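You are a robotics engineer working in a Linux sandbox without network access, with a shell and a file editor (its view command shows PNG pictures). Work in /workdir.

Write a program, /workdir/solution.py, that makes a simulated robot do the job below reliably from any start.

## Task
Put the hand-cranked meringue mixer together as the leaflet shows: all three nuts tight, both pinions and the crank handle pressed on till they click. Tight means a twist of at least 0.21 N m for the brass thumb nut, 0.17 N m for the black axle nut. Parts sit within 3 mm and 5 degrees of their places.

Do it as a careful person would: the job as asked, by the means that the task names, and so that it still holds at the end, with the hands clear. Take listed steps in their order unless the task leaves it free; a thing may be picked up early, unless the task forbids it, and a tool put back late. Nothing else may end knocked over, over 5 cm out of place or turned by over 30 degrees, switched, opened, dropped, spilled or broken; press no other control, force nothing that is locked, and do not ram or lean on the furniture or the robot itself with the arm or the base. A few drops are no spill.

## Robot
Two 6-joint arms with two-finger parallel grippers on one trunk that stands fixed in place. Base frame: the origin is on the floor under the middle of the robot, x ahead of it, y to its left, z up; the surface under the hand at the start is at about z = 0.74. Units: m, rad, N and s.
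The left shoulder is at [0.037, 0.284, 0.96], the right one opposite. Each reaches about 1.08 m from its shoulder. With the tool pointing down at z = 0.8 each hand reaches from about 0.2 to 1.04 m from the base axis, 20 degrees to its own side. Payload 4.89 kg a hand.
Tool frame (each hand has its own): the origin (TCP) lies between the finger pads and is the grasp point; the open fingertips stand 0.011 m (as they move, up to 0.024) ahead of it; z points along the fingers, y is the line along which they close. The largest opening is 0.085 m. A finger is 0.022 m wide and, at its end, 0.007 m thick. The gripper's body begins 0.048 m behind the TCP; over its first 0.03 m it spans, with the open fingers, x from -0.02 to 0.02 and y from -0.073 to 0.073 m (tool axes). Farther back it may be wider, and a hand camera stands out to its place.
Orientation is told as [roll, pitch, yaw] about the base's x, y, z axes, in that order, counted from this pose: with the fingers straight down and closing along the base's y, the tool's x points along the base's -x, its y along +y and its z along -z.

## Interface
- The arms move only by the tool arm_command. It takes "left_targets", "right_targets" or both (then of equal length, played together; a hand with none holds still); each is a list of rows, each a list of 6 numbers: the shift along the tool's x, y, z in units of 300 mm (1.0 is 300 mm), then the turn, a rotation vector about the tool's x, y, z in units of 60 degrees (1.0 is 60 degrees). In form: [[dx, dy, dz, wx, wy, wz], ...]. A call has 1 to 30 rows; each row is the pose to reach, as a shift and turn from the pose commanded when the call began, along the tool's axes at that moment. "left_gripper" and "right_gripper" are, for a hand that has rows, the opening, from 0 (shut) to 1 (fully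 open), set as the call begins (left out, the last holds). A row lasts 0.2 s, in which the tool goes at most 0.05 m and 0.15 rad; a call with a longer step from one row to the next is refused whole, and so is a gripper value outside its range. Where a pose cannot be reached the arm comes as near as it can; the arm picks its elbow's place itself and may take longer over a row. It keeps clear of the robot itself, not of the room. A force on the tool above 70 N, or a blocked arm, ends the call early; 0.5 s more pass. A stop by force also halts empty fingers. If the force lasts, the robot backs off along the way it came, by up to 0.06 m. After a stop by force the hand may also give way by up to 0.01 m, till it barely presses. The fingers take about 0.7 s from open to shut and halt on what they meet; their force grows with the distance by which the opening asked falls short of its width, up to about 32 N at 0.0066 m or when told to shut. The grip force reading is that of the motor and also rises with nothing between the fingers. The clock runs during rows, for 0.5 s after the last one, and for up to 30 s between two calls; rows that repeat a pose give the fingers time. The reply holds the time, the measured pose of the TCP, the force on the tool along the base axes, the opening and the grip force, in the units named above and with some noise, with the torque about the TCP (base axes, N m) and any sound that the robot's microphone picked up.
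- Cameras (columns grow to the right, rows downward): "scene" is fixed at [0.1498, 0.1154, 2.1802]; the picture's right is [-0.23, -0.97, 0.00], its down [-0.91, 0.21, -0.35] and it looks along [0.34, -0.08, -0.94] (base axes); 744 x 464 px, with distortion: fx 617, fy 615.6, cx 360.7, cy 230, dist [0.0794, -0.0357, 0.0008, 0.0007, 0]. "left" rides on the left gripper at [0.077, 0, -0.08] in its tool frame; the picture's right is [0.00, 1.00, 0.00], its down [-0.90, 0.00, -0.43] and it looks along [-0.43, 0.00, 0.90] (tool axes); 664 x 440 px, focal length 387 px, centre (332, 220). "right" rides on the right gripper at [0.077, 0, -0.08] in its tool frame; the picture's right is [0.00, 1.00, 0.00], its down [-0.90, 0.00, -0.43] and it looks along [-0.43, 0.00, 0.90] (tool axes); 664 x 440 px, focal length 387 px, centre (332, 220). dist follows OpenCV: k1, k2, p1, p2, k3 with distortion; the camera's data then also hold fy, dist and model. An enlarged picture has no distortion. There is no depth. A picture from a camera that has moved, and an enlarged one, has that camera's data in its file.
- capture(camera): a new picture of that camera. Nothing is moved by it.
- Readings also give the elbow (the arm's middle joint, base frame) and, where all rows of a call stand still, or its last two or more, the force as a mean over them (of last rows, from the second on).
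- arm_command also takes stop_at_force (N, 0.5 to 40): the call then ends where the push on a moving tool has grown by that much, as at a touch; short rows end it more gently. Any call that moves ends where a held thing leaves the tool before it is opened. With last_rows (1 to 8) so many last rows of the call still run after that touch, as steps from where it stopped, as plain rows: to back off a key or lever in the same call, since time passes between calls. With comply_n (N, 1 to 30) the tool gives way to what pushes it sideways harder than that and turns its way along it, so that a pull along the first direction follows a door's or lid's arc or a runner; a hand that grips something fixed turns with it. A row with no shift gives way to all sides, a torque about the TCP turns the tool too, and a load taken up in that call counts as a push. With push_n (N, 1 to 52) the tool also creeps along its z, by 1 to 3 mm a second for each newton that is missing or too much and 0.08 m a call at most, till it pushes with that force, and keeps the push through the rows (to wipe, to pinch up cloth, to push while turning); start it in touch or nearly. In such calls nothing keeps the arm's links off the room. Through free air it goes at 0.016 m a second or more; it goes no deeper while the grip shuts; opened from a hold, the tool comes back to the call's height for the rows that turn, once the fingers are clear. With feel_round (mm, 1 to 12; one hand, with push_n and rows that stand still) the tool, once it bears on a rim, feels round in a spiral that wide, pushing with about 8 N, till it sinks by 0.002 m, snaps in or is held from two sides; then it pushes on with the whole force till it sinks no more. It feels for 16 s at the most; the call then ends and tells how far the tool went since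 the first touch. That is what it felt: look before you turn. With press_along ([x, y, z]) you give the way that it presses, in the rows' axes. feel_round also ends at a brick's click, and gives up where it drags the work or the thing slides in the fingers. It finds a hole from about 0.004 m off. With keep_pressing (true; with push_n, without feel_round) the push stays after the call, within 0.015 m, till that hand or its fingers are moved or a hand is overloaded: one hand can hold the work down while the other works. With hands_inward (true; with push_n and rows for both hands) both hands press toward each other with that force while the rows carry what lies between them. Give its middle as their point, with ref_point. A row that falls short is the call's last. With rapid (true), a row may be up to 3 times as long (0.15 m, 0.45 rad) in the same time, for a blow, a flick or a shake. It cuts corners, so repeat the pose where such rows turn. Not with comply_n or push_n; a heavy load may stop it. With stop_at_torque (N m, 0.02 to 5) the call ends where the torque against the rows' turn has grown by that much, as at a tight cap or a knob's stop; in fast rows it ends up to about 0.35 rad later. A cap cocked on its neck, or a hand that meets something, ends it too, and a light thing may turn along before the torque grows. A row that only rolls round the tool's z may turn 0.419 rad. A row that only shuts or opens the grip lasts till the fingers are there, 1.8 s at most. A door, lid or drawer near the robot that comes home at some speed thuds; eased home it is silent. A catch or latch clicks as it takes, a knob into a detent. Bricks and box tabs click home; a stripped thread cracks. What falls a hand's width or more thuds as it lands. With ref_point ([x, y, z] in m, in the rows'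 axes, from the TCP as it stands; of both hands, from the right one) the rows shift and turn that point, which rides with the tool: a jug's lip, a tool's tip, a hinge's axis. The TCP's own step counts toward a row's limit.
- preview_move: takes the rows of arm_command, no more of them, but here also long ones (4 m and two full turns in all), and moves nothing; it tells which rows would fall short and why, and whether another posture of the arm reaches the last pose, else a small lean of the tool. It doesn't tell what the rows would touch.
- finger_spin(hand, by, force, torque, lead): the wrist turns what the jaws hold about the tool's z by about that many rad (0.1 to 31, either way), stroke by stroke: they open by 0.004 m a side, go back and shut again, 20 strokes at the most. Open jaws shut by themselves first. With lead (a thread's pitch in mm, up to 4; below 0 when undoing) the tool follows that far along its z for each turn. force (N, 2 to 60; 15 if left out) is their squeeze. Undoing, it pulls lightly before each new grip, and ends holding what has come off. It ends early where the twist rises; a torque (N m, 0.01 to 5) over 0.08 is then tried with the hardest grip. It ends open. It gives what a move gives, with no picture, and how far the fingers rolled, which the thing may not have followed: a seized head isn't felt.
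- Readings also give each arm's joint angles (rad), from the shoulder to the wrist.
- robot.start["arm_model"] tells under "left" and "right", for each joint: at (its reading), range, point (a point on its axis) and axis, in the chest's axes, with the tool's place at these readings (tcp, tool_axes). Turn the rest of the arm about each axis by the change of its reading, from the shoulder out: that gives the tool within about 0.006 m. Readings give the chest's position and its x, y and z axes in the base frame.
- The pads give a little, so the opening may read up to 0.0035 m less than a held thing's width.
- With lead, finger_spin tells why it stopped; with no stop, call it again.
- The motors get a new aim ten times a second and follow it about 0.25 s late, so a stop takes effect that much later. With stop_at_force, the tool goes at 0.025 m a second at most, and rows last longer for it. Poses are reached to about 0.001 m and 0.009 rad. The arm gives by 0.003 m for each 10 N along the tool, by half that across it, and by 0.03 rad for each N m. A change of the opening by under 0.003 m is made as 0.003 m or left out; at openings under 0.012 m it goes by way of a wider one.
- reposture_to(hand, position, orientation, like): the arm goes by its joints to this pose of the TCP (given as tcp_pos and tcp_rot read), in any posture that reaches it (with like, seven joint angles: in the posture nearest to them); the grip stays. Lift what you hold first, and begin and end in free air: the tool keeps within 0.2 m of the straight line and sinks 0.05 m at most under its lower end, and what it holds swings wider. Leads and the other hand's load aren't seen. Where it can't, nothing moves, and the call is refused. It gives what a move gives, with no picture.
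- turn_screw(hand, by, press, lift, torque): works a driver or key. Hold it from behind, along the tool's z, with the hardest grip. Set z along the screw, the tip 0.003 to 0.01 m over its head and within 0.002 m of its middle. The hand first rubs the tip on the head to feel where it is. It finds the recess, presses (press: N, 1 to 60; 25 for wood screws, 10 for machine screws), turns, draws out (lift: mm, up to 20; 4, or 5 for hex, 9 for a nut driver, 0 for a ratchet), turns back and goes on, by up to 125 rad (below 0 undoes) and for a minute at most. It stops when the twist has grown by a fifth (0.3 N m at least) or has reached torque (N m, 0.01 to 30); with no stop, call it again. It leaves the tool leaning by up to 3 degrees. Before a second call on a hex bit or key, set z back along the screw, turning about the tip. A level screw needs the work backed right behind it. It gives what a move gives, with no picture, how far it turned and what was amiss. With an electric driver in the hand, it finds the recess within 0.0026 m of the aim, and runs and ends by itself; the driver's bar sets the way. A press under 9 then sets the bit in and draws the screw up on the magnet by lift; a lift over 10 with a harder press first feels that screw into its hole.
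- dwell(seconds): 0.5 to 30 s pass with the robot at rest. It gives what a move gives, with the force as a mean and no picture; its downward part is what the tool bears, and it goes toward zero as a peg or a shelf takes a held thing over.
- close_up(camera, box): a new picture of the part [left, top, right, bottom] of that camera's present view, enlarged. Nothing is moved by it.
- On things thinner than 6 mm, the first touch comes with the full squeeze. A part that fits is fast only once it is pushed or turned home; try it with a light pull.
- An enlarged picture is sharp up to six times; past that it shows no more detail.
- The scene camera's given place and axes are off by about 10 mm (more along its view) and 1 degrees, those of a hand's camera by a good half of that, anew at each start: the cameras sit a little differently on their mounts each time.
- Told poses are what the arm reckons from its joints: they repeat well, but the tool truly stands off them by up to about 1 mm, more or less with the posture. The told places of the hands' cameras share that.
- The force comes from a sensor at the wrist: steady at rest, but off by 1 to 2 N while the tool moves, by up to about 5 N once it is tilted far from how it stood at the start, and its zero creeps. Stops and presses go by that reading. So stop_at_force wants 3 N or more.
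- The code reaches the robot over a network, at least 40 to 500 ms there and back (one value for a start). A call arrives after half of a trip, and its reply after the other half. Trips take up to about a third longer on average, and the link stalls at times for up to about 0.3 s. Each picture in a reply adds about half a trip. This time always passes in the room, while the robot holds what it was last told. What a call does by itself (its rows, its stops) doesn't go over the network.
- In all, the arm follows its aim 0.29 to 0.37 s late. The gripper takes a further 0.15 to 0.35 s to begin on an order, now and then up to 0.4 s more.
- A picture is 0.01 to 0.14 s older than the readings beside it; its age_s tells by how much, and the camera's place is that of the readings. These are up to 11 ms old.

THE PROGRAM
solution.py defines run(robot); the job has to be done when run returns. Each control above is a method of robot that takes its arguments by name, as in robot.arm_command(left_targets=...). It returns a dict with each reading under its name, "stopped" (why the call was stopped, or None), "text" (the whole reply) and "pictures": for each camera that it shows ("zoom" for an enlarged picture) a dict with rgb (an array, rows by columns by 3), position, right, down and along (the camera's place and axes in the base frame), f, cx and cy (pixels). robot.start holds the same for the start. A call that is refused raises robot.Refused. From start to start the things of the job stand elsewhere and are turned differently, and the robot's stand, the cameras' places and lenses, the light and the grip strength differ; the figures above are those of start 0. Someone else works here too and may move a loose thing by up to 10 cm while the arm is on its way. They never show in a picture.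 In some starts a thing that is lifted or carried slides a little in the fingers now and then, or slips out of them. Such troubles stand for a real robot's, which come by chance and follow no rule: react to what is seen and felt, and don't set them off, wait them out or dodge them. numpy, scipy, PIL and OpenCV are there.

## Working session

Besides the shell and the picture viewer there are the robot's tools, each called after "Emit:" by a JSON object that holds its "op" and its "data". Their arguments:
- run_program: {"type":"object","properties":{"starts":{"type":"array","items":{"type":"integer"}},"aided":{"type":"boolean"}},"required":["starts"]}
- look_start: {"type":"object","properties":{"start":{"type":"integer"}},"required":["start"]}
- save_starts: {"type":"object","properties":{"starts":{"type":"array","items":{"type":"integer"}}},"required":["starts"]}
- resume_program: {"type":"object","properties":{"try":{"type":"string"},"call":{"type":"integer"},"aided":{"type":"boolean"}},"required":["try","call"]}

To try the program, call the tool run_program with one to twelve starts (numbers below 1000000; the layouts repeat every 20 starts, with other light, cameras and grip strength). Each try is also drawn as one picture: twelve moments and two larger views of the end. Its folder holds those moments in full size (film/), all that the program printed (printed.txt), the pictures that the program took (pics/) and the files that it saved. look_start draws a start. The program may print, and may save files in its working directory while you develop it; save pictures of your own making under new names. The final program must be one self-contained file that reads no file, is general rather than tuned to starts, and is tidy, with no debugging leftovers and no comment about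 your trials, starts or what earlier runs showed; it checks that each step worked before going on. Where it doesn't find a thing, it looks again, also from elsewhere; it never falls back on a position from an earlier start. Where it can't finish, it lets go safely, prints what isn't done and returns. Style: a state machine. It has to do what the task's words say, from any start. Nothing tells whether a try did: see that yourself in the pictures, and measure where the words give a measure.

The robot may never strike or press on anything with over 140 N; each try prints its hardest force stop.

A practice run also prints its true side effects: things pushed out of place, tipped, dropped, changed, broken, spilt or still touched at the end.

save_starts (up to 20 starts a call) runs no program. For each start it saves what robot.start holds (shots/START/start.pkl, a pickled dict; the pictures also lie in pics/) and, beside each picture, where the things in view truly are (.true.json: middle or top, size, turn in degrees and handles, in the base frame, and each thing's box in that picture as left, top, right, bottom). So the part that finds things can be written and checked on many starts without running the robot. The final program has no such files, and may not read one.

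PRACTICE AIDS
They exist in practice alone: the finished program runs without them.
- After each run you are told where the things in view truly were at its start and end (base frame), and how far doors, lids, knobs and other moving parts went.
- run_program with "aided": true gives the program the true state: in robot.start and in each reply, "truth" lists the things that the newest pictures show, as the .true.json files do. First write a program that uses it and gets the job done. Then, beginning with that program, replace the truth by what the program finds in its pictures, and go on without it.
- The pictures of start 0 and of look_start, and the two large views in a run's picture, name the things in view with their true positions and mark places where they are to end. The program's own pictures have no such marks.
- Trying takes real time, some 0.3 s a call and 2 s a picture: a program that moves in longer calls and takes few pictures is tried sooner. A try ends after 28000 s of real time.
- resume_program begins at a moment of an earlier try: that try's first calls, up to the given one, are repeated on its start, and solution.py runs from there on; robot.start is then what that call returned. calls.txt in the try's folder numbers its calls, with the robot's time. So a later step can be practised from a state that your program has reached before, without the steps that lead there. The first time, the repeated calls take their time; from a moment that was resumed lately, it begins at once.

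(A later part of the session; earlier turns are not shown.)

```bash
cd /workdir && cat dev/s0_head.py dev/s1_arm.py
```

```text
"""Assembles the hand-cranked meringue mixer in the order of its leaflet."""
import itertools
from contextlib import suppress
from dataclasses import dataclass
from enum import Enum, auto

import cv2
import numpy as np
from scipy import ndimage, sparse
from scipy.optimize import least_squares
from scipy.sparse.csgraph import dijkstra
from scipy.spatial.transform import Rotation, Slerp

MM = 0.001
X, Y, Z = np.eye(3)
TOOL_DOWN = np.diag([-1.0, 1.0, -1.0])


class Trouble(Exception):
    """A step did not work out; the state machine looks again and retries."""


class Lost(Trouble):
    """A thing is not where it was thought to be; the whole table has to be looked over."""


class Askew(Trouble):
    """The part in the fingers lies in an unknown way; it has to be set down and taken anew."""


# ---------------------------------------------------------------- geometry

def unit(v):
    v = np.asarray(v, float)
    return v / np.maximum(np.linalg.norm(v, axis=-1, keepdims=True), 1e-12)


def norm(v):
    return np.linalg.norm(v, axis=-1)


def turn(rotvec):
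    return Rotation.from_rotvec(rotvec).as_matrix()


def rotvec(matrix):
    return Rotation.from_matrix(matrix).as_rotvec()


def wrap(angle, period=2 * np.pi):
    return (angle + period / 2) % period - period / 2


def angle_between(a, b):
    return float(np.arccos(np.clip(unit(a) @ unit(b), -1, 1)))


def swing(a, b):
    """The shortest rotation that takes direction a to direction b."""
    axis = np.cross(a, b)
    if norm(axis) < 1e-9:
        axis = np.cross(a, X if abs(a[0]) < 0.9 else Y)
    return turn(unit(axis) * angle_between(a, b))


def heading(v):
    return float(np.arctan2(v[1], v[0]))


def level(angle):
    return np.array([np.cos(angle), np.sin(angle), 0.0])


def tool_axes(yaw=0.0, lean=0.0):
    """Fingers down, turned by yaw; a positive lean raises the camera's side."""
    return turn(Z * yaw) @ turn(Y * lean) @ TOOL_DOWN


class Pose:
    """A rigid placement: position p and axes R."""

    def __init__(self, p=(0, 0, 0), R=np.eye(3)):
        self.p, self.R = np.array(p, float), np.array(R, float)

    def __matmul__(self, other):
        return Pose(self.p + self.R @ other.p, self.R @ other.R)

    def __call__(self, points):
        return np.asarray(points, float) @ self.R.T + self.p

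    @property
    def inv(self):
        return Pose(-self.R.T @ self.p, self.R.T)

    @property
    def axis(self):
        return self.R[:, 2]

    def shifted(self, by):
        return Pose(self.p + by, self.R)

    def spun(self, angle):
        return Pose(self.p, self.R @ turn(Z * angle))

    def nudged(self, step):
        """Shifted by step[:3] and turned about its own origin by step[3:]."""
        return Pose(self.p + step[:3], turn(step[3:]) @ self.R)


# ---------------------------------------------------------------- arms

CAMERA_ON_TOOL = Pose([0.077, 0, -0.08],
                      np.array([[0, 1, 0], [-0.9032, 0, -0.4292], [-0.4292, 0, 0.9032]]).T)
FULL_OPENING = 0.085


class Linkage:
    """Closed-form inverse kinematics of one arm, in the posture it starts in."""

    def __init__(self, model, chest):
        points, axes = chest(model["point"]), np.array(model["axis"]) @ chest.R.T
        tool = Pose(chest(model["tcp"]), chest.R @ np.array(model["tool_axes"]).T)
        side = unit(axes[1])
        self.base = points[0]
        self.hand_length = float((tool.p - points[5]) @ tool.axis)
        wrist = tool.p - tool.axis * self.hand_length
        self.offsets = [float((q - self.base) @ side) for q in (points[1], points[3], points[4], wrist)]
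        self.upper = float(norm(np.cross(points[3] - points[1], side)))
        self.fore = float(norm(np.cross(points[4] - points[3], side)))
        forward = unit(np.cross(tool.axis, side))
        self.wrist_length = float((wrist - points[5]) @ forward)
        self.roll_limit = model["range"][6][1]
        self.roll_sign = float(np.sign(axes[6] @ tool.axis))
        self.roll_zero = model["at"][6] - self.roll_sign * self._roll(tool, forward)

    @staticmethod
    def _roll(tool, forward):
        return np.arctan2(forward @ tool.R[:, 1], -forward @ tool.R[:, 0])

    def solve(self, tool, slack=0.0):
        """The last joint's angle and the corners of the arm, or None with less reach to spare than the slack."""
        wrist = tool.p - tool.axis * self.hand_length
        span = norm((wrist - self.base)[:2])
        if span < abs(self.offsets[3]) + 0.09 + slack:
            return None
        ahead = level(heading(wrist - self.base) - np.arcsin(self.offsets[3] / span))
        side = np.cross(Z, ahead)
        forward = np.cross(tool.axis, side)
        if norm(forward) < 0.3 + 2 * slack:
            return None
        forward = unit(forward)
        knuckle = wrist - forward * self.wrist_length
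        u, w = (knuckle - self.base) @ ahead, knuckle[2] - self.base[2]
        reach = np.hypot(u, w)
        if not 0.2 + slack < reach < self.upper + self.fore - 0.008 - slack:
            return None
        rise = np.arctan2(w, u) + np.arccos((self.upper ** 2 + reach ** 2 - self.fore ** 2) / (2 * self.upper * reach))
        elbow = self.base + self.upper * (ahead * np.cos(rise) + Z * np.sin(rise)) + side * self.offsets[1]
        forearm_end = knuckle + side * (self.offsets[2] - self.offsets[3])
        roll = wrap(self.roll_zero + self.roll_sign * self._roll(tool, forward))
        return roll, (elbow, forearm_end, knuckle, wrist, side, forward)


class Hand:
    """One arm with its gripper and camera; load is the part that it holds, posed in the tool's axes."""

    def __init__(self, robot, name, readings):
        self.robot, self.name, self.readings = robot, name, readings
        self.side = 1 if name == "left" else -1
        chest = Pose(readings["chest position"], np.array(readings["chest axes"]).T)
        self.linkage = Linkage(robot.start["arm_model"][name], chest)
        self.told_mount, self.mount, self.bias, self.tone = CAMERA_ON_TOOL, CAMERA_ON_TOOL, np.zeros(3), None
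        picture = robot.start["pictures"][name]
        self.picture_size, self.focal = np.array(picture["rgb"].shape[1::-1]), float(picture["f"])
        self.load, self.taken, self.snaps = None, None, 0

    def read(self, key):
        return np.array(self.readings[f"{self.name}_{key}"], float)

    @property
    def pose(self):
        """The tool's pose, in the same terms as the places that its camera is told to be at."""
        return Pose(self.read("tcp_pos") + self.bias,
                    Rotation.from_euler("xyz", self.read("tcp_rot")).as_matrix() @ TOOL_DOWN)

    @property
    def opening(self):
        return float(self.read("opening"))

    @property
    def carried(self):
        return self.load and Thing(self.load.kind, self.load.shape, self.pose @ self.load.pose)

    def call(self, control, **arguments):
        try:
            reply = getattr(self.robot, control)(**arguments)
        except self.robot.Refused as refusal:
            raise Trouble(f"{control} was refused: {refusal}") from None
        self.readings.update(reply)
        heard = " ".join(line for line in reply["text"].splitlines() if line.startswith("heard"))
        self.snaps += "snap" in heard or "click" in heard
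        return reply

    def look(self, point=None, radius=1.0):
        """A view of all that the camera sees, or enlarged to a ball round a point."""
        size, focal = self.picture_size, self.focal
        local = (self.pose @ self.mount).inv(point if point is not None else self.pose.p)
        half = size / size[1] * max(radius * focal / local[2], size[1] / 12)
        if half[1] < 0.45 * size[1]:
            centre = np.clip(size / 2 + focal * local[:2] / local[2], half, size - half)
            box = [int(v) for v in (*(centre - half), *(centre + half))]
            picture = self.call("close_up", camera=self.name, box=box)["pictures"]["zoom"]
        else:
            picture = self.call("capture", camera=self.name)["pictures"][self.name]
        view = View(picture, self.told_mount, self.mount, self.opening)
        self.bias = view.bias = view.tool.p - self.read("tcp_pos")
        return view

    def calibrate(self, views):
        """Learns where on the tool the camera is told to be, and where it is; gives the points the views share."""
        rows = [np.hstack([np.eye(3), view.tool.R]) for view in views] + [np.diag([0.3] * 3 + [0.1] * 3)]
        biases = np.concatenate([view.bias for view in views] + [np.zeros(6)])
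        offset = np.linalg.lstsq(np.vstack(rows), biases, rcond=None)[0][3:]
        self.told_mount, self.bias = self.told_mount.shifted(offset), self.bias - self.pose.R @ offset
        for view in views:
            view.tool = view.tool @ Pose(-offset)
        self.mount, points = find_mount(views)
        for view in views:
            view.mount = self.mount
        self.tone = table_tone(views[-4:])
        return points

    def play(self, poses, opening=None, **options):
        """Runs through the poses, one a row; returns the last reply."""
        start, reply = self.pose, None
        while poses:
            rows = []
            for pose in poses[:30]:
                step = start.inv @ pose
                spin = rotvec(step.R)
                if rows and norm(spin) > 2.8:
                    break
                rows.append([float(v) for v in (*step.p / 0.3, *spin / np.radians(60))])
            arguments = {f"{self.name}_targets": rows}
            if opening is not None:
                arguments[f"{self.name}_gripper"] = float(np.clip(opening / FULL_OPENING, 0, 1))
            reply = self.call("arm_command", **arguments, **options)
            if reply["stopped"]:
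                break
            start, poses = poses[len(rows) - 1], poses[len(rows):]
        return reply

    def line(self, start, goal, step=0.04):
        """Poses along a straight line, rolled the way that the wrist allows; None if out of reach."""
        tilt = rotvec(swing(start.axis, goal.axis)) if angle_between(start.axis, goal.axis) > 1e-6 else np.zeros(3)
        roll = rotvec((turn(tilt) @ start.R).T @ goal.R)[2]
        for spin in (roll, roll - 2 * np.pi * np.sign(roll)):
            count = int(max(norm(goal.p - start.p) / step, np.hypot(spin, norm(tilt)) / min(0.13, step * 8))) + 1
            poses = [Pose(start.p + (goal.p - start.p) * t, turn(tilt * t) @ start.R).spun(spin * t)
                     for t in np.arange(count + 1) / count]
            solved = [self.linkage.solve(pose, 0.0 if k else -0.007) for k, pose in enumerate(poses)]
            if any(s is None for s in solved):
                return None
            rolls = np.unwrap([s[0] for s in solved])
            if np.all(np.abs(rolls) <= max(self.linkage.roll_limit - 0.04, abs(rolls[0]))):
                return poses[1:]
        return None

    def move(self, goal, step=0.04, rest=2, opening=None, **options):
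        poses = self.line(self.pose, goal, step)
        if poses is None:
            raise Trouble(f"the {self.name} hand cannot reach {goal.p.round(3)}")
        return self.play(poses + [goal] * rest, opening, **options)

    def shift(self, by, **options):
        return self.move(self.pose.shifted(by), **options)

    def retreat(self, distance, ways):
        """Moves off along the first of the ways that is within reach, or else up and towards the shoulder."""
        home = unit((self.linkage.base - self.pose.p) * (1, 1, 0))
        for way in (*ways, Z + 0.4 * home, Z - 0.4 * home):
            if self.line(self.pose, self.pose.shifted(way * distance)):
                return self.shift(way * distance, step=0.012)
        raise Trouble(f"the {self.name} hand cannot draw back")

    def grip(self, opening):
        return self.play([self.pose], opening)
```

```bash
cd /workdir && cat dev/s8_job.py
```

```text
# ---------------------------------------------------------------- the job

@dataclass(frozen=True)
class Step:
    """A part's way onto its host (mm): it meets its guide at entry above the seat and stops at rest above it."""
    kind: str
    host: int
    seat: tuple
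    entry: float
    rest: float = 0.0
    torque: float = 0.0
    lead: float = 0.0
    pressed: bool = False


# Hosts are counted as the mixer grows: the stand is 0, the first step's part 1.
STAND, BRIDGE, BEATERS, GEAR = 0, 3, (6, 7), 11
STEPS = (
    Step("ring", STAND, (0, 0, 16), 6),
    Step("bowl", STAND, (0, 0, 22), 10),
    Step("bridge", STAND, (0, 0, 102), 20),
    *(Step("thumb nut", STAND, (0, y, 110), 12, 8.2, torque=0.28, lead=1.25) for y in (-POST, POST)),
    *(Step("beater", BRIDGE, (0, y, -70), 78) for y in (SOCKET, -SOCKET)),
    *(Step("pinion", beater, (0, 0, 87.5), 11, 1.7, pressed=True) for beater in BEATERS),
    Step("spacer", BRIDGE, (AXLE, 0, 8), 48),
    Step("gear", BRIDGE, (AXLE, 0, 21), 35),
    Step("washer", BRIDGE, (AXLE, 0, 44), 12),
    Step("cap nut", BRIDGE, (AXLE, 0, 47), 9, 6.6, torque=0.24, lead=1.0),
    Step("handle", GEAR, (CRANK, 0, 8), 20, 1.6, pressed=True),
)
TABLE = 0.74
HOVER = 0.045
PATIENCE, SEARCHES = 12, 6
TURNS_A_CALL = 2.7


def tour(hand, offset):
    """Tool poses from which one camera sees its half of the table and, aslant, the leaflet."""
    poses = []
    for yaw, lean, distance, target in ((0, -0.7, 0.42, (0.85, 0, 0.14)), (-0.9, -0.3, 0.4, (0.8, 0, 0.04)),
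                                        (-1.5, 0, 0.38, (0.74, 0, 0.04)), (0, 0, 0.36, (0.78, 0, 0.04)),
                                        (0.9, -0.3, 0.38, (0.78, -0.03 * hand.side, 0.04)),
                                        (0, -0.35, 0.42, (0.82, 0, 0.06))):
        R = tool_axes(yaw * hand.side, lean)
        line = R @ CAMERA_ON_TOOL.R @ (0, -np.sin(0.1), np.cos(0.1))
        poses.append(Pose(Z * TABLE + target - line * distance - R @ CAMERA_ON_TOOL.p, R))
    for x, y in ((0.76, 0.34), (0.63, 0.18), (0.5, 0.36), (0.37, 0.2)):
        poses.append(Pose((x, y * hand.side, TABLE + 0.3), tool_axes()))
    return [Pose(pose.p + offset[:3], turn(Z * offset[3]) @ pose.R) for pose in poses]


class State(Enum):
    SURVEY = auto()
    FIND = auto()
    PICK = auto()
    CARRY = auto()
    SEAT = auto()
    SET_DOWN = auto()
    CHECK = auto()
    TIGHTEN = auto()
    PRESS = auto()
    ADVANCE = auto()
    RECOVER = auto()
    GIVE_UP = auto()
    PARK = auto()
    END = auto()


class Job:
    """The state machine: each state is the method of its name, and returns the next state."""

    def __init__(self, robot):
        readings = dict(robot.start)
        self.hands = [Hand(robot, name, readings) for name in ("left", "right")]
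        self.hand, self.bench = self.hands[0], Bench(TABLE)
        self.done = self.surveys = self.troubles = self.searches = self.set_downs = 0
        self.part = self.grasp = self.trouble = None
        self.random = np.random.default_rng(0)

    def run(self):
        state = State.SURVEY
        while state is not State.END:
            try:
                state = getattr(self, state.name.lower())()
            except (Trouble, cv2.error, ValueError) as trouble:
                self.trouble, self.troubles = trouble, self.troubles + 1
                state = State.RECOVER if self.troubles <= PATIENCE else State.GIVE_UP

    # ------------------------------------------------------------ what the states share

    @property
    def step(self):
        return STEPS[self.done]

    @property
    def host(self):
        return self.bench.mixer[self.step.host]

    @property
    def placed(self):
        return len(self.bench.mixer) > self.done + 1

    def seat_pose(self, above=0.0):
        """The present step's seat, or a pose so many mm above it."""
        pose = self.host.pose
        return Pose(pose(np.array(self.step.seat) * MM) + Z * above * MM, standing(pose).R)

    def height(self):
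        """How far the part in the fingers is above the place where it comes to rest."""
        return (self.hand.carried.pose.p - self.seat_pose(self.step.rest).p)[2]

    def obstacles(self, without=None):
        return Obstacles(self.hand, self.bench, [t for t in self.bench.things if t is not without])

    def use(self, hand):
        """Changes to a hand; the other one gets out of its way."""
        if hand is not self.hand:
            self.travel(parking(self.hand))
            self.hand = hand

    def travel(self, goal, gently=False):
        """Goes round what is known to a pose; gently, it feels its way along the last leg."""
        hand = self.hand
        legs = self.obstacles().route(goal, hand.load, 0.022 if hand.load else 0.04)
        last = legs.pop() + [goal] if gently else []
        reply = hand.play(sum(legs, []) + [goal] * (0 if gently else 1))
        if last and not (reply and reply["stopped"]):
            reply = hand.play(last, stop_at_force=7)
        self.check_load()
        if reply["stopped"]:
            raise Lost(f"the {hand.name} hand was stopped on its way: {reply['stopped']}")
        if norm(hand.pose.p - goal.p) > 0.008:
            raise Trouble(f"the {hand.name} hand did not get to {goal.p.round(3)}")

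    def check_load(self):
        hand = self.hand
        if hand.load and hand.opening < max(0.4 * GRIPS[hand.load.kind].width - 1, 0.7) * MM:
            kind, hand.load = hand.load.kind, None
            raise Lost(f"the {kind} slipped out of the fingers")

    def sight(self, point=None, radius=1.0):
        return Sight(self.hand.look(point, radius), self.hand.tone)

    def screens(self, sights, point, radius, without):
        eyes = [sight.view.camera.p for sight in sights]
        return self.bench.screens(eyes, point, radius, [without]) + [self.hand.carried] * bool(self.hand.load)

    def look_again(self, thing, spring, point=None, radius=None):
        """A new fit of a thing that should be where it is thought to be."""
        point = thing.heart if point is None else point
        radius = radius or thing.shape.paint_reach + 0.008
        sight = self.sight(point, radius)
        return refit(thing.kind, thing.pose, sight, self.screens([sight], point, 1.5 * radius, thing), spring)

    def look_at_load(self):
        """Measures how the part lies in the fingers."""
        hand, part = self.hand, self.hand.carried
        sight = self.sight(part.heart, part.shape.paint_reach + 0.006)
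        tool = sight.view.tool
        fit = fit_in_hand(part.kind, tool @ hand.taken, sight)
        if not fit.as_expected:
            raise Askew(f"cannot make out how the {part.kind} lies in the fingers")
        hand.load.pose = tool.inv @ fit.pose
        if norm(hand.load.heart - hand.taken(part.shape.heart)) > 3 * MM or hand.load.pose.axis @ hand.taken.axis < 0.997:
            hand.taken = hand.load.pose

    def look_at_host(self):
        """Measures where the part's guide is; where the fingers hide it, the mixer's frame tells."""
        guide, frame = self.seat_pose(min(self.step.entry, 20)).p, self.bench.mixer[min(self.step.host, BRIDGE)]
        for thing, point, radius in ((self.host, guide, max(0.045, 1.4 * SHAPES[self.step.kind].paint_reach)),
                                     (frame, frame.heart, 0.115)):
            loose = {"beater": (0.02, 0.02, 0.01), "gear": (0.01, 0.01, 0.2)}.get(thing.kind, (0.002, 0.002, 0.03))
            spring = stiffness((0.003, 0.003, 0.0005), loose, lever=thing.heart - thing.pose.p)
            fit = self.look_again(thing, spring, point, radius)
            if fit.as_expected and fit.count > 30:
                if thing.kind in ("stand", "bridge"):
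                    self.bench.move_mixer(thing.pose, fit.pose)
                else:
                    thing.pose = fit.pose
                return
        raise Lost(f"the {self.host.kind} is not where it was")

    def sits(self, pose, above, shift=2.5, tilt=0.13):
        """Whether a part at this pose is on its seat, or at most so many mm above it."""
        shape, seat = SHAPES[self.step.kind], self.seat_pose()
        off = (pose(shape.heart) - seat(shape.heart)) / MM
        turned = self.step.kind == "bridge" and angle_between(pose.R[:, 0], seat.R[:, 0]) > tilt
        return norm(off[:2]) < shift and -shift < off[2] < above + shift and pose.axis[2] > np.cos(tilt) and not turned

    def let_go(self):
        """Opens the fingers and draws them back, clear of the part."""
        hand, part = self.hand, self.hand.carried
        hand.grip(release_opening(part.kind))
        hand.load, self.part = None, Thing(part.kind, part.shape, part.pose, 1 * MM)
        self.bench.loose.append(self.part)
        self.withdraw(self.part)

    def withdraw(self, thing):
        hand = self.hand
        behind = -hand.pose.inv(thing.points)[:, 2].min() if thing.kind != "bridge" else 0.0
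        hand.retreat(max(HOVER, behind + fingertip(hand.opening) + 0.012), (-hand.pose.axis, Z))

    def come_down_on(self, thing, tip, opening):
        """Brings the upright tool down over a part of the mixer till the fingertips are at this point."""
        obstacles = self.obstacles(thing)
        tools = [Pose(tip + Z * fingertip(opening), tool_axes(yaw)) for yaw in np.arange(-4, 5) * np.pi / 8]
        tool = min(tools, key=lambda t: obstacles.crowding(t, opening) + 3 * yaw_cost(t.R))
        self.hand.grip(opening)
        self.travel(tool.shifted(Z * 0.025), gently=True)
        self.hand.move(tool.shifted(Z * 0.02))
        return tool

    # ------------------------------------------------------------ the states

    def survey(self):
        """Looks the whole table over with both cameras, which the first round also calibrates."""
        bench, carrier = self.bench, self.hand
        offset = self.random.uniform(-1, 1, 4) * (0.04, 0.06, 0.02, 0.4) * bool(self.surveys)
        self.surveys += 1
        if self.surveys == 1:
            self.hand = self.hands[1]
        views, features = [], []
        for hand in sorted(self.hands, key=lambda h: h is not carrier):
            self.use(hand)
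            if not hand.load:
                hand.grip(FULL_OPENING)
            taken = []
            for pose in tour(hand, offset):
                if self.obstacles().can_reach(pose, hand.load):
                    self.travel(pose)
                    taken.append((hand.look(), hand.carried))
            if bench.leaflet is None:
                features.append(hand.calibrate([view for view, _ in taken]))
            views += [(hand, view, load) for view, load in taken]
        if features:
            bench.leaflet = find_leaflet(np.concatenate(features), TABLE)
        sights = [Sight(view, hand.tone, [bench.leaflet] + [load] * bool(load)) for hand, view, load in views]
        if features:
            bench.find_edges(sights)
        waiting = STEPS[len(bench.mixer[1:]) + bool(carrier.load):]
        seat = self.seat_pose(self.step.rest).p[2] if bench.mixer else bench.table
        bench.take_stock(sights, [step.kind for step in waiting], seat)
        if carrier.load:
            self.use(carrier)
        return self.resume()

    def resume(self):
        if self.hand.load:
            return State.CARRY
        if not self.placed:
            return State.FIND
        return State.TIGHTEN if self.step.torque else State.PRESS if self.step.pressed else State.ADVANCE

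    def find(self):
        """Looks closely at the next part and its neighbours from two sides, and chooses a grasp."""
        bench, kind = self.bench, self.step.kind
        parts = sorted((t for t in bench.loose if t.kind == kind), key=lambda t: (t is not self.part, -t.pose.axis[2]))
        if not parts:
            raise Lost(f"no {kind} is to be seen")
        part = self.part = parts[-1] if self.troubles % 3 == 2 else parts[0]
        side = part.heart[1] - bench.mixer[STAND].pose.p[1] + 0.06 * self.hand.side
        hands = sorted(self.hands, key=lambda hand: -hand.side * side)
        hand, poses = next(((h, p) for h in hands if (p := lookouts(bench, h, part))), (None, None))
        if hand is None:
            bench.refuted.append((kind, part.heart))
            raise Lost(f"there is no place to see the {kind} from")
        self.use(hand)
        hand.grip(FULL_OPENING)
        sights = {thing: [] for thing in (*bench.neighbours(part), part)}
        for pose in poses:
            self.travel(pose)
            for thing in sights:
                sights[thing].append(self.sight(thing.heart, thing.shape.paint_reach + 0.014))
        for thing, pair in sights.items():
            screens = self.screens(pair, thing.heart, thing.shape.paint_reach, thing)
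            fit = recognise(thing.kind, thing.pose, pair, screens)
            if fit and fit.sound:
                thing.pose, thing.margin = fit.pose, 0.8 * MM
            elif thing is part:
                bench.refuted.append((kind, part.heart))
                raise Lost(f"the {kind} is not where it was")
        if GRIPS[kind].reversible and part.pose.axis[2] < 0:
            part.pose = part.pose @ Pose(Z * part.shape.height, turn(X * np.pi))
        if self.sits(part.pose, self.step.rest):
            return self.accept(part.pose)
        return self.choose_grasp(sorted(hands, key=lambda h: h is not hand))

    def choose_grasp(self, hands):
        plans, step = [], self.step
        for hand in hands:
            spots = self.bench.free_spots(hand, self.part, self.part.heart)
            cost, grasp = plan_grasp(self.bench, hand, self.part, self.seat_pose(step.rest + 1.5), step.entry * MM, spots,
                                     lambda: self.random.uniform(0, 0.4 * self.troubles))
            plans.append((cost + 1.5 * len(plans), hand, grasp))
            if cost < 3:
                break
        cost, hand, self.grasp = min(plans, key=lambda plan: plan[0])
        if cost == np.inf:
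            raise Lost(f"there is no room to grasp the {step.kind}")
        self.use(hand)
        return State.PICK

    def pick(self):
        """Looks once more from just above the part, takes it and lifts it clear."""
        hand, part, grasp = self.hand, self.part, self.grasp
        back = -grasp.tool.axis * HOVER
        hand.grip(grasp.opening)
        self.travel(grasp.tool.shifted(back), gently=True)
        fit = self.look_again(part, stiffness(0.002, (0.03, 0.03, 0.03), lever=part.heart - part.pose.p))
        moved = fit.pose(part.shape.heart) - part.heart
        if not fit.as_expected or norm(moved) > 5 * MM:
            raise Trouble(f"the {part.kind} has moved")
        tool = grasp.tool.shifted(moved * (1, 1, 0))
        hand.move(tool.shifted(back * 0.9), rest=1)
        reply = hand.move(tool, step=0.005, stop_at_force=5)
        if not reply["stopped"] and part.kind == "washer" and self.obstacles(part).gaps(tool, 0.022).min() < 2 * MM:
            reply = hand.shift(tool.axis * 4 * MM, step=0.001, stop_at_force=4)
        if (tool.p - hand.pose.p) @ tool.axis > 3 * MM:
            raise Trouble(f"the fingers met something on their way to the {part.kind}")
        if reply["stopped"]:
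            hand.shift(-tool.axis * 0.8 * MM, rest=1)
        held = hand.pose.inv @ tool @ grasp.held
        hand.grip(0)
        if not -5.5 < hand.opening / MM - GRIPS[part.kind].width < 4.5:
            hand.grip(grasp.opening)
            raise Trouble(f"the fingers did not shut on the {part.kind} as they should")
        hand.taken = Pose(held.p + Y * (grasp.held.p - held.p), held.R)
        hand.load = Thing(part.kind, part.shape, hand.taken)
        self.bench.loose.remove(part)
        hand.shift(Z * (0.05 if part.kind == "beater" else 0.03), step=0.008, rest=3)
        self.check_load()
        self.look_at_load()
        return State.CARRY

    def carry(self):
        """Brings the part over its seat and lines it up by what the camera shows of both."""
        hand, step = self.hand, self.step
        cost, tool = onto_seat(self.obstacles(), hand.load, self.seat_pose(step.rest + 1.5), step.entry * MM)
        if cost == np.inf:
            return State.SET_DOWN
        self.travel(tool.shifted(Z * (step.entry - step.rest + 11) * MM), gently=True)
        for _ in range(5):
            self.look_at_load()
            self.look_at_host()
            tool = lined_up(hand.pose, hand.load, self.seat_pose(step.entry + 12))
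            if norm((tool.p - hand.pose.p)[:2]) < 1.5 * MM and norm(rotvec(tool.R @ hand.pose.R.T)) < 0.025:
                return State.SEAT
            if onto_seat(self.obstacles(), hand.load, self.seat_pose(step.rest + 1.5), step.entry * MM)[0] == np.inf:
                return State.SET_DOWN
            self.travel(tool)
        raise Trouble(f"the {step.kind} does not line up with its seat")

    def seat(self):
        """Lowers the part till it bears, feeling for the way in where it catches, and lets go."""
        hand, step = self.hand, self.step
        hand.snaps = 0
        hand.move(lined_up(hand.pose, hand.load, self.seat_pose(step.entry + 4)), step=0.004)
        hand.move(lined_up(hand.pose, hand.load, self.seat_pose(step.entry + 3)))
        slack = min(4.5 if step.kind == "washer" else 2.5, 0.55 * (step.entry - step.rest))
        for force, feel in ((4, 0), (7, 0), (6, 3), (9, 0), (6, 5)):
            if feel:
                down = [float(v) for v in -Z @ hand.pose.R]
                felt = hand.play([hand.pose] * 2, push_n=9, feel_round=feel, press_along=down)["stopped"] or ""
                slack += 1.5 * ("two sides" in felt)
            hand.shift(-Z * (self.height() + 4 * MM), step=0.003, stop_at_force=force)
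            self.check_load()
            if force == 7 and self.height() > slack * MM:
                with suppress(Askew):
                    self.look_at_load()
            if self.height() < slack * MM:
                self.let_go()
                return State.CHECK
        raise Trouble(f"the {step.kind} sticks {self.height() / MM:.0f} mm above its seat")

    def set_down(self):
        """Stands the part on a bare place, to take it anew."""
        hand = self.hand
        spots = self.bench.free_spots(hand, hand.load, hand.carried.heart)
        tool = onto_table(self.obstacles(), hand.load, spots)[1]
        if tool is None:
            raise Trouble(f"there is no room to set the {hand.load.kind} down")
        ground = (tool @ hand.load.pose)(hand.load.shape.corners)[:, 2].min()
        self.travel(tool.shifted(Z * 0.025), gently=True)
        if not isinstance(self.trouble, Askew):
            self.look_at_load()
        self.trouble = None
        hand.move(resting(hand.pose.R, hand.load, hand.carried.heart, ground + 0.008), step=0.01)
        hand.shift(-Z * 0.025, step=0.002, stop_at_force=4)
        self.let_go()
        self.set_downs += 1
        if self.set_downs > 3:
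            raise Trouble(f"the {self.part.kind} is still not in a grasp that seats it")
        return State.FIND

    def check(self):
        """Looks whether the part has stayed on its seat; in doubt, it is looked at from two sides."""
        part, step = self.part, self.step
        part.pose = Pose(self.seat_pose(step.rest).p, standing(part.pose).R)
        fit = self.look_again(part, stiffness((0.001, 0.001, 0.003), (0.05, 0.05, 0.1), lever=part.heart - part.pose.p))
        return self.accept(fit.pose) if fit.sound and self.sits(fit.pose, step.rest) else State.FIND

    def accept(self, pose):
        """Counts the part as one of the mixer's."""
        part, seat = self.part, self.seat_pose(self.step.rest)
        part.pose, part.margin = Pose(seat.p, seat.R if part.kind == "bridge" else standing(pose).R), 0.5 * MM
        self.bench.loose.remove(part)
        self.bench.mixer.append(part)
        return self.resume()

    def tighten(self):
        """Spins the nut down till the twist is reached, and looks whether it is down."""
        hand, step, nut = self.hand, self.step, self.bench.mixer[-1]
        opening = release_opening(step.kind)
        tool = self.come_down_on(nut, nut.pose.p + Z * (4 * MM + fingertip(opening - 0.011) - fingertip(opening)), opening)
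        if hand.move(tool, step=0.004, stop_at_force=5)["stopped"]:
            raise Lost(f"the fingers met something on their way to the {step.kind}")
        thread = nut.pose.p[2] - self.seat_pose().p[2]
        for calls in range(1, 7):
            reply = hand.call("finger_spin", hand=hand.name, by=25, force=15, torque=step.torque, lead=step.lead)
            if reply["stopped"]:
                break
            sunk = min(calls * TURNS_A_CALL * step.lead * MM, thread)
            hand.move(Pose(tool.p - Z * sunk, hand.pose.R), step=0.004, stop_at_force=5)
        self.withdraw(nut)
        height = self.measure_height(nut)
        if "torque asked" not in (reply["stopped"] or "") or height > 1.5 * MM:
            raise Trouble(f"the {step.kind} is not tight")
        return State.ADVANCE

    def press(self):
        """Presses the part on with the fingertips, harder and harder till it clicks."""
        hand, part = self.hand, self.bench.mixer[-1]
        if not hand.snaps:
            tool = self.come_down_on(part, part.pose(Z * part.shape.height), 0.011 if part.kind == "pinion" else 0.0)
            if not hand.move(tool.shifted(-Z * 0.005), step=0.003, stop_at_force=4)["stopped"]:
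                hand.shift(-Z * 0.003, step=0.002, stop_at_force=4)
            for force in (12, 20, 28, 36, 44, 52):
                if not hand.snaps:
                    hand.play([hand.pose] * 8, push_n=force)
            hand.shift(Z * 0.012, step=0.004, rest=0)
            hand.grip(0.04)
            self.withdraw(part)
        if self.measure_height(part) > 2 * MM or not hand.snaps:
            raise Trouble(f"the {part.kind} has not clicked on")
        return State.ADVANCE

    def measure_height(self, part):
        """How far the part that was placed last is above its seat; if it has gone, it counts as loose again."""
        self.look_at_host()
        part.pose = Pose(self.seat_pose().p, part.pose.R)
        fit = self.look_again(part, stiffness((0.0004, 0.0004, 0.005), (0.02, 0.02, 0.3)))
        if not fit.as_expected:
            self.bench.loose.append(self.bench.mixer.pop())
            raise Trouble(f"the {part.kind} is not to be seen on its seat")
        part.pose = Pose([*part.pose.p[:2], max(fit.pose.p[2], part.pose.p[2])], standing(fit.pose).R)
        return part.pose.p[2] - self.seat_pose().p[2]

    def advance(self):
        """Goes on to the next step; the crank pin may have gone round with the cap nut."""
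        if self.step.kind == "cap nut":
            gear = self.bench.mixer[GEAR]
            gear.pose = self.look_again(gear, stiffness(0.001, (0.01, 0.01, 0.1))).pose
        self.done, self.part = self.done + 1, None
        self.troubles = self.searches = self.set_downs = 0
        return State.FIND if self.done < len(STEPS) else State.PARK

    def recover(self):
        """Backs out into free air and takes the step up again."""
        print(f"Trying again: {self.trouble}.")
        with suppress(Trouble):
            self.back_out()
        self.use(next((hand for hand in self.hands if hand.load), self.hand))
        if isinstance(self.trouble, Lost) or not self.bench.mixer:
            self.searches += 1
            return State.SURVEY if self.searches <= SEARCHES else State.GIVE_UP
        if self.hand.load and (isinstance(self.trouble, Askew) or self.troubles % 3 == 0):
            return State.SET_DOWN
        return self.resume()

    def back_out(self):
        hand = self.hand
        if not hand.load and hand.pose.p[2] < self.bench.table + 0.25:
            hand.retreat(HOVER, (-hand.pose.axis, Z))
        near = [t for t in self.bench.mixer if norm((t.points - hand.pose.p)[:, :2]).min() < 0.08]
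        top = max([t.points[:, 2].max() for t in near], default=self.bench.table + BOARD)
        lowest = hand.carried.points[:, 2].min() if hand.load else hand.pose.p[2] - 0.03
        if lowest < top + 0.015:
            hand.retreat(top + 0.02 - lowest, [Z])

    def give_up(self):
        """Sets down what is held and tells what is left."""
        print(f"Giving up: {self.trouble}.")
        print("Not done: " + ", ".join(step.kind for step in STEPS[self.done:]) + ".")
        with suppress(Trouble):
            self.back_out()
        for hand in self.hands:
            if hand.load:
                with suppress(Trouble):
                    self.use(hand)
                    self.set_down()
        return State.PARK

    def park(self):
        for self.hand in sorted(self.hands, key=lambda hand: hand is not self.hand):
            with suppress(Trouble):
                self.travel(parking(self.hand))
        if self.done == len(STEPS):
            print("The mixer is assembled.")
        return State.END


def run(robot):
    Job(robot).run()
```

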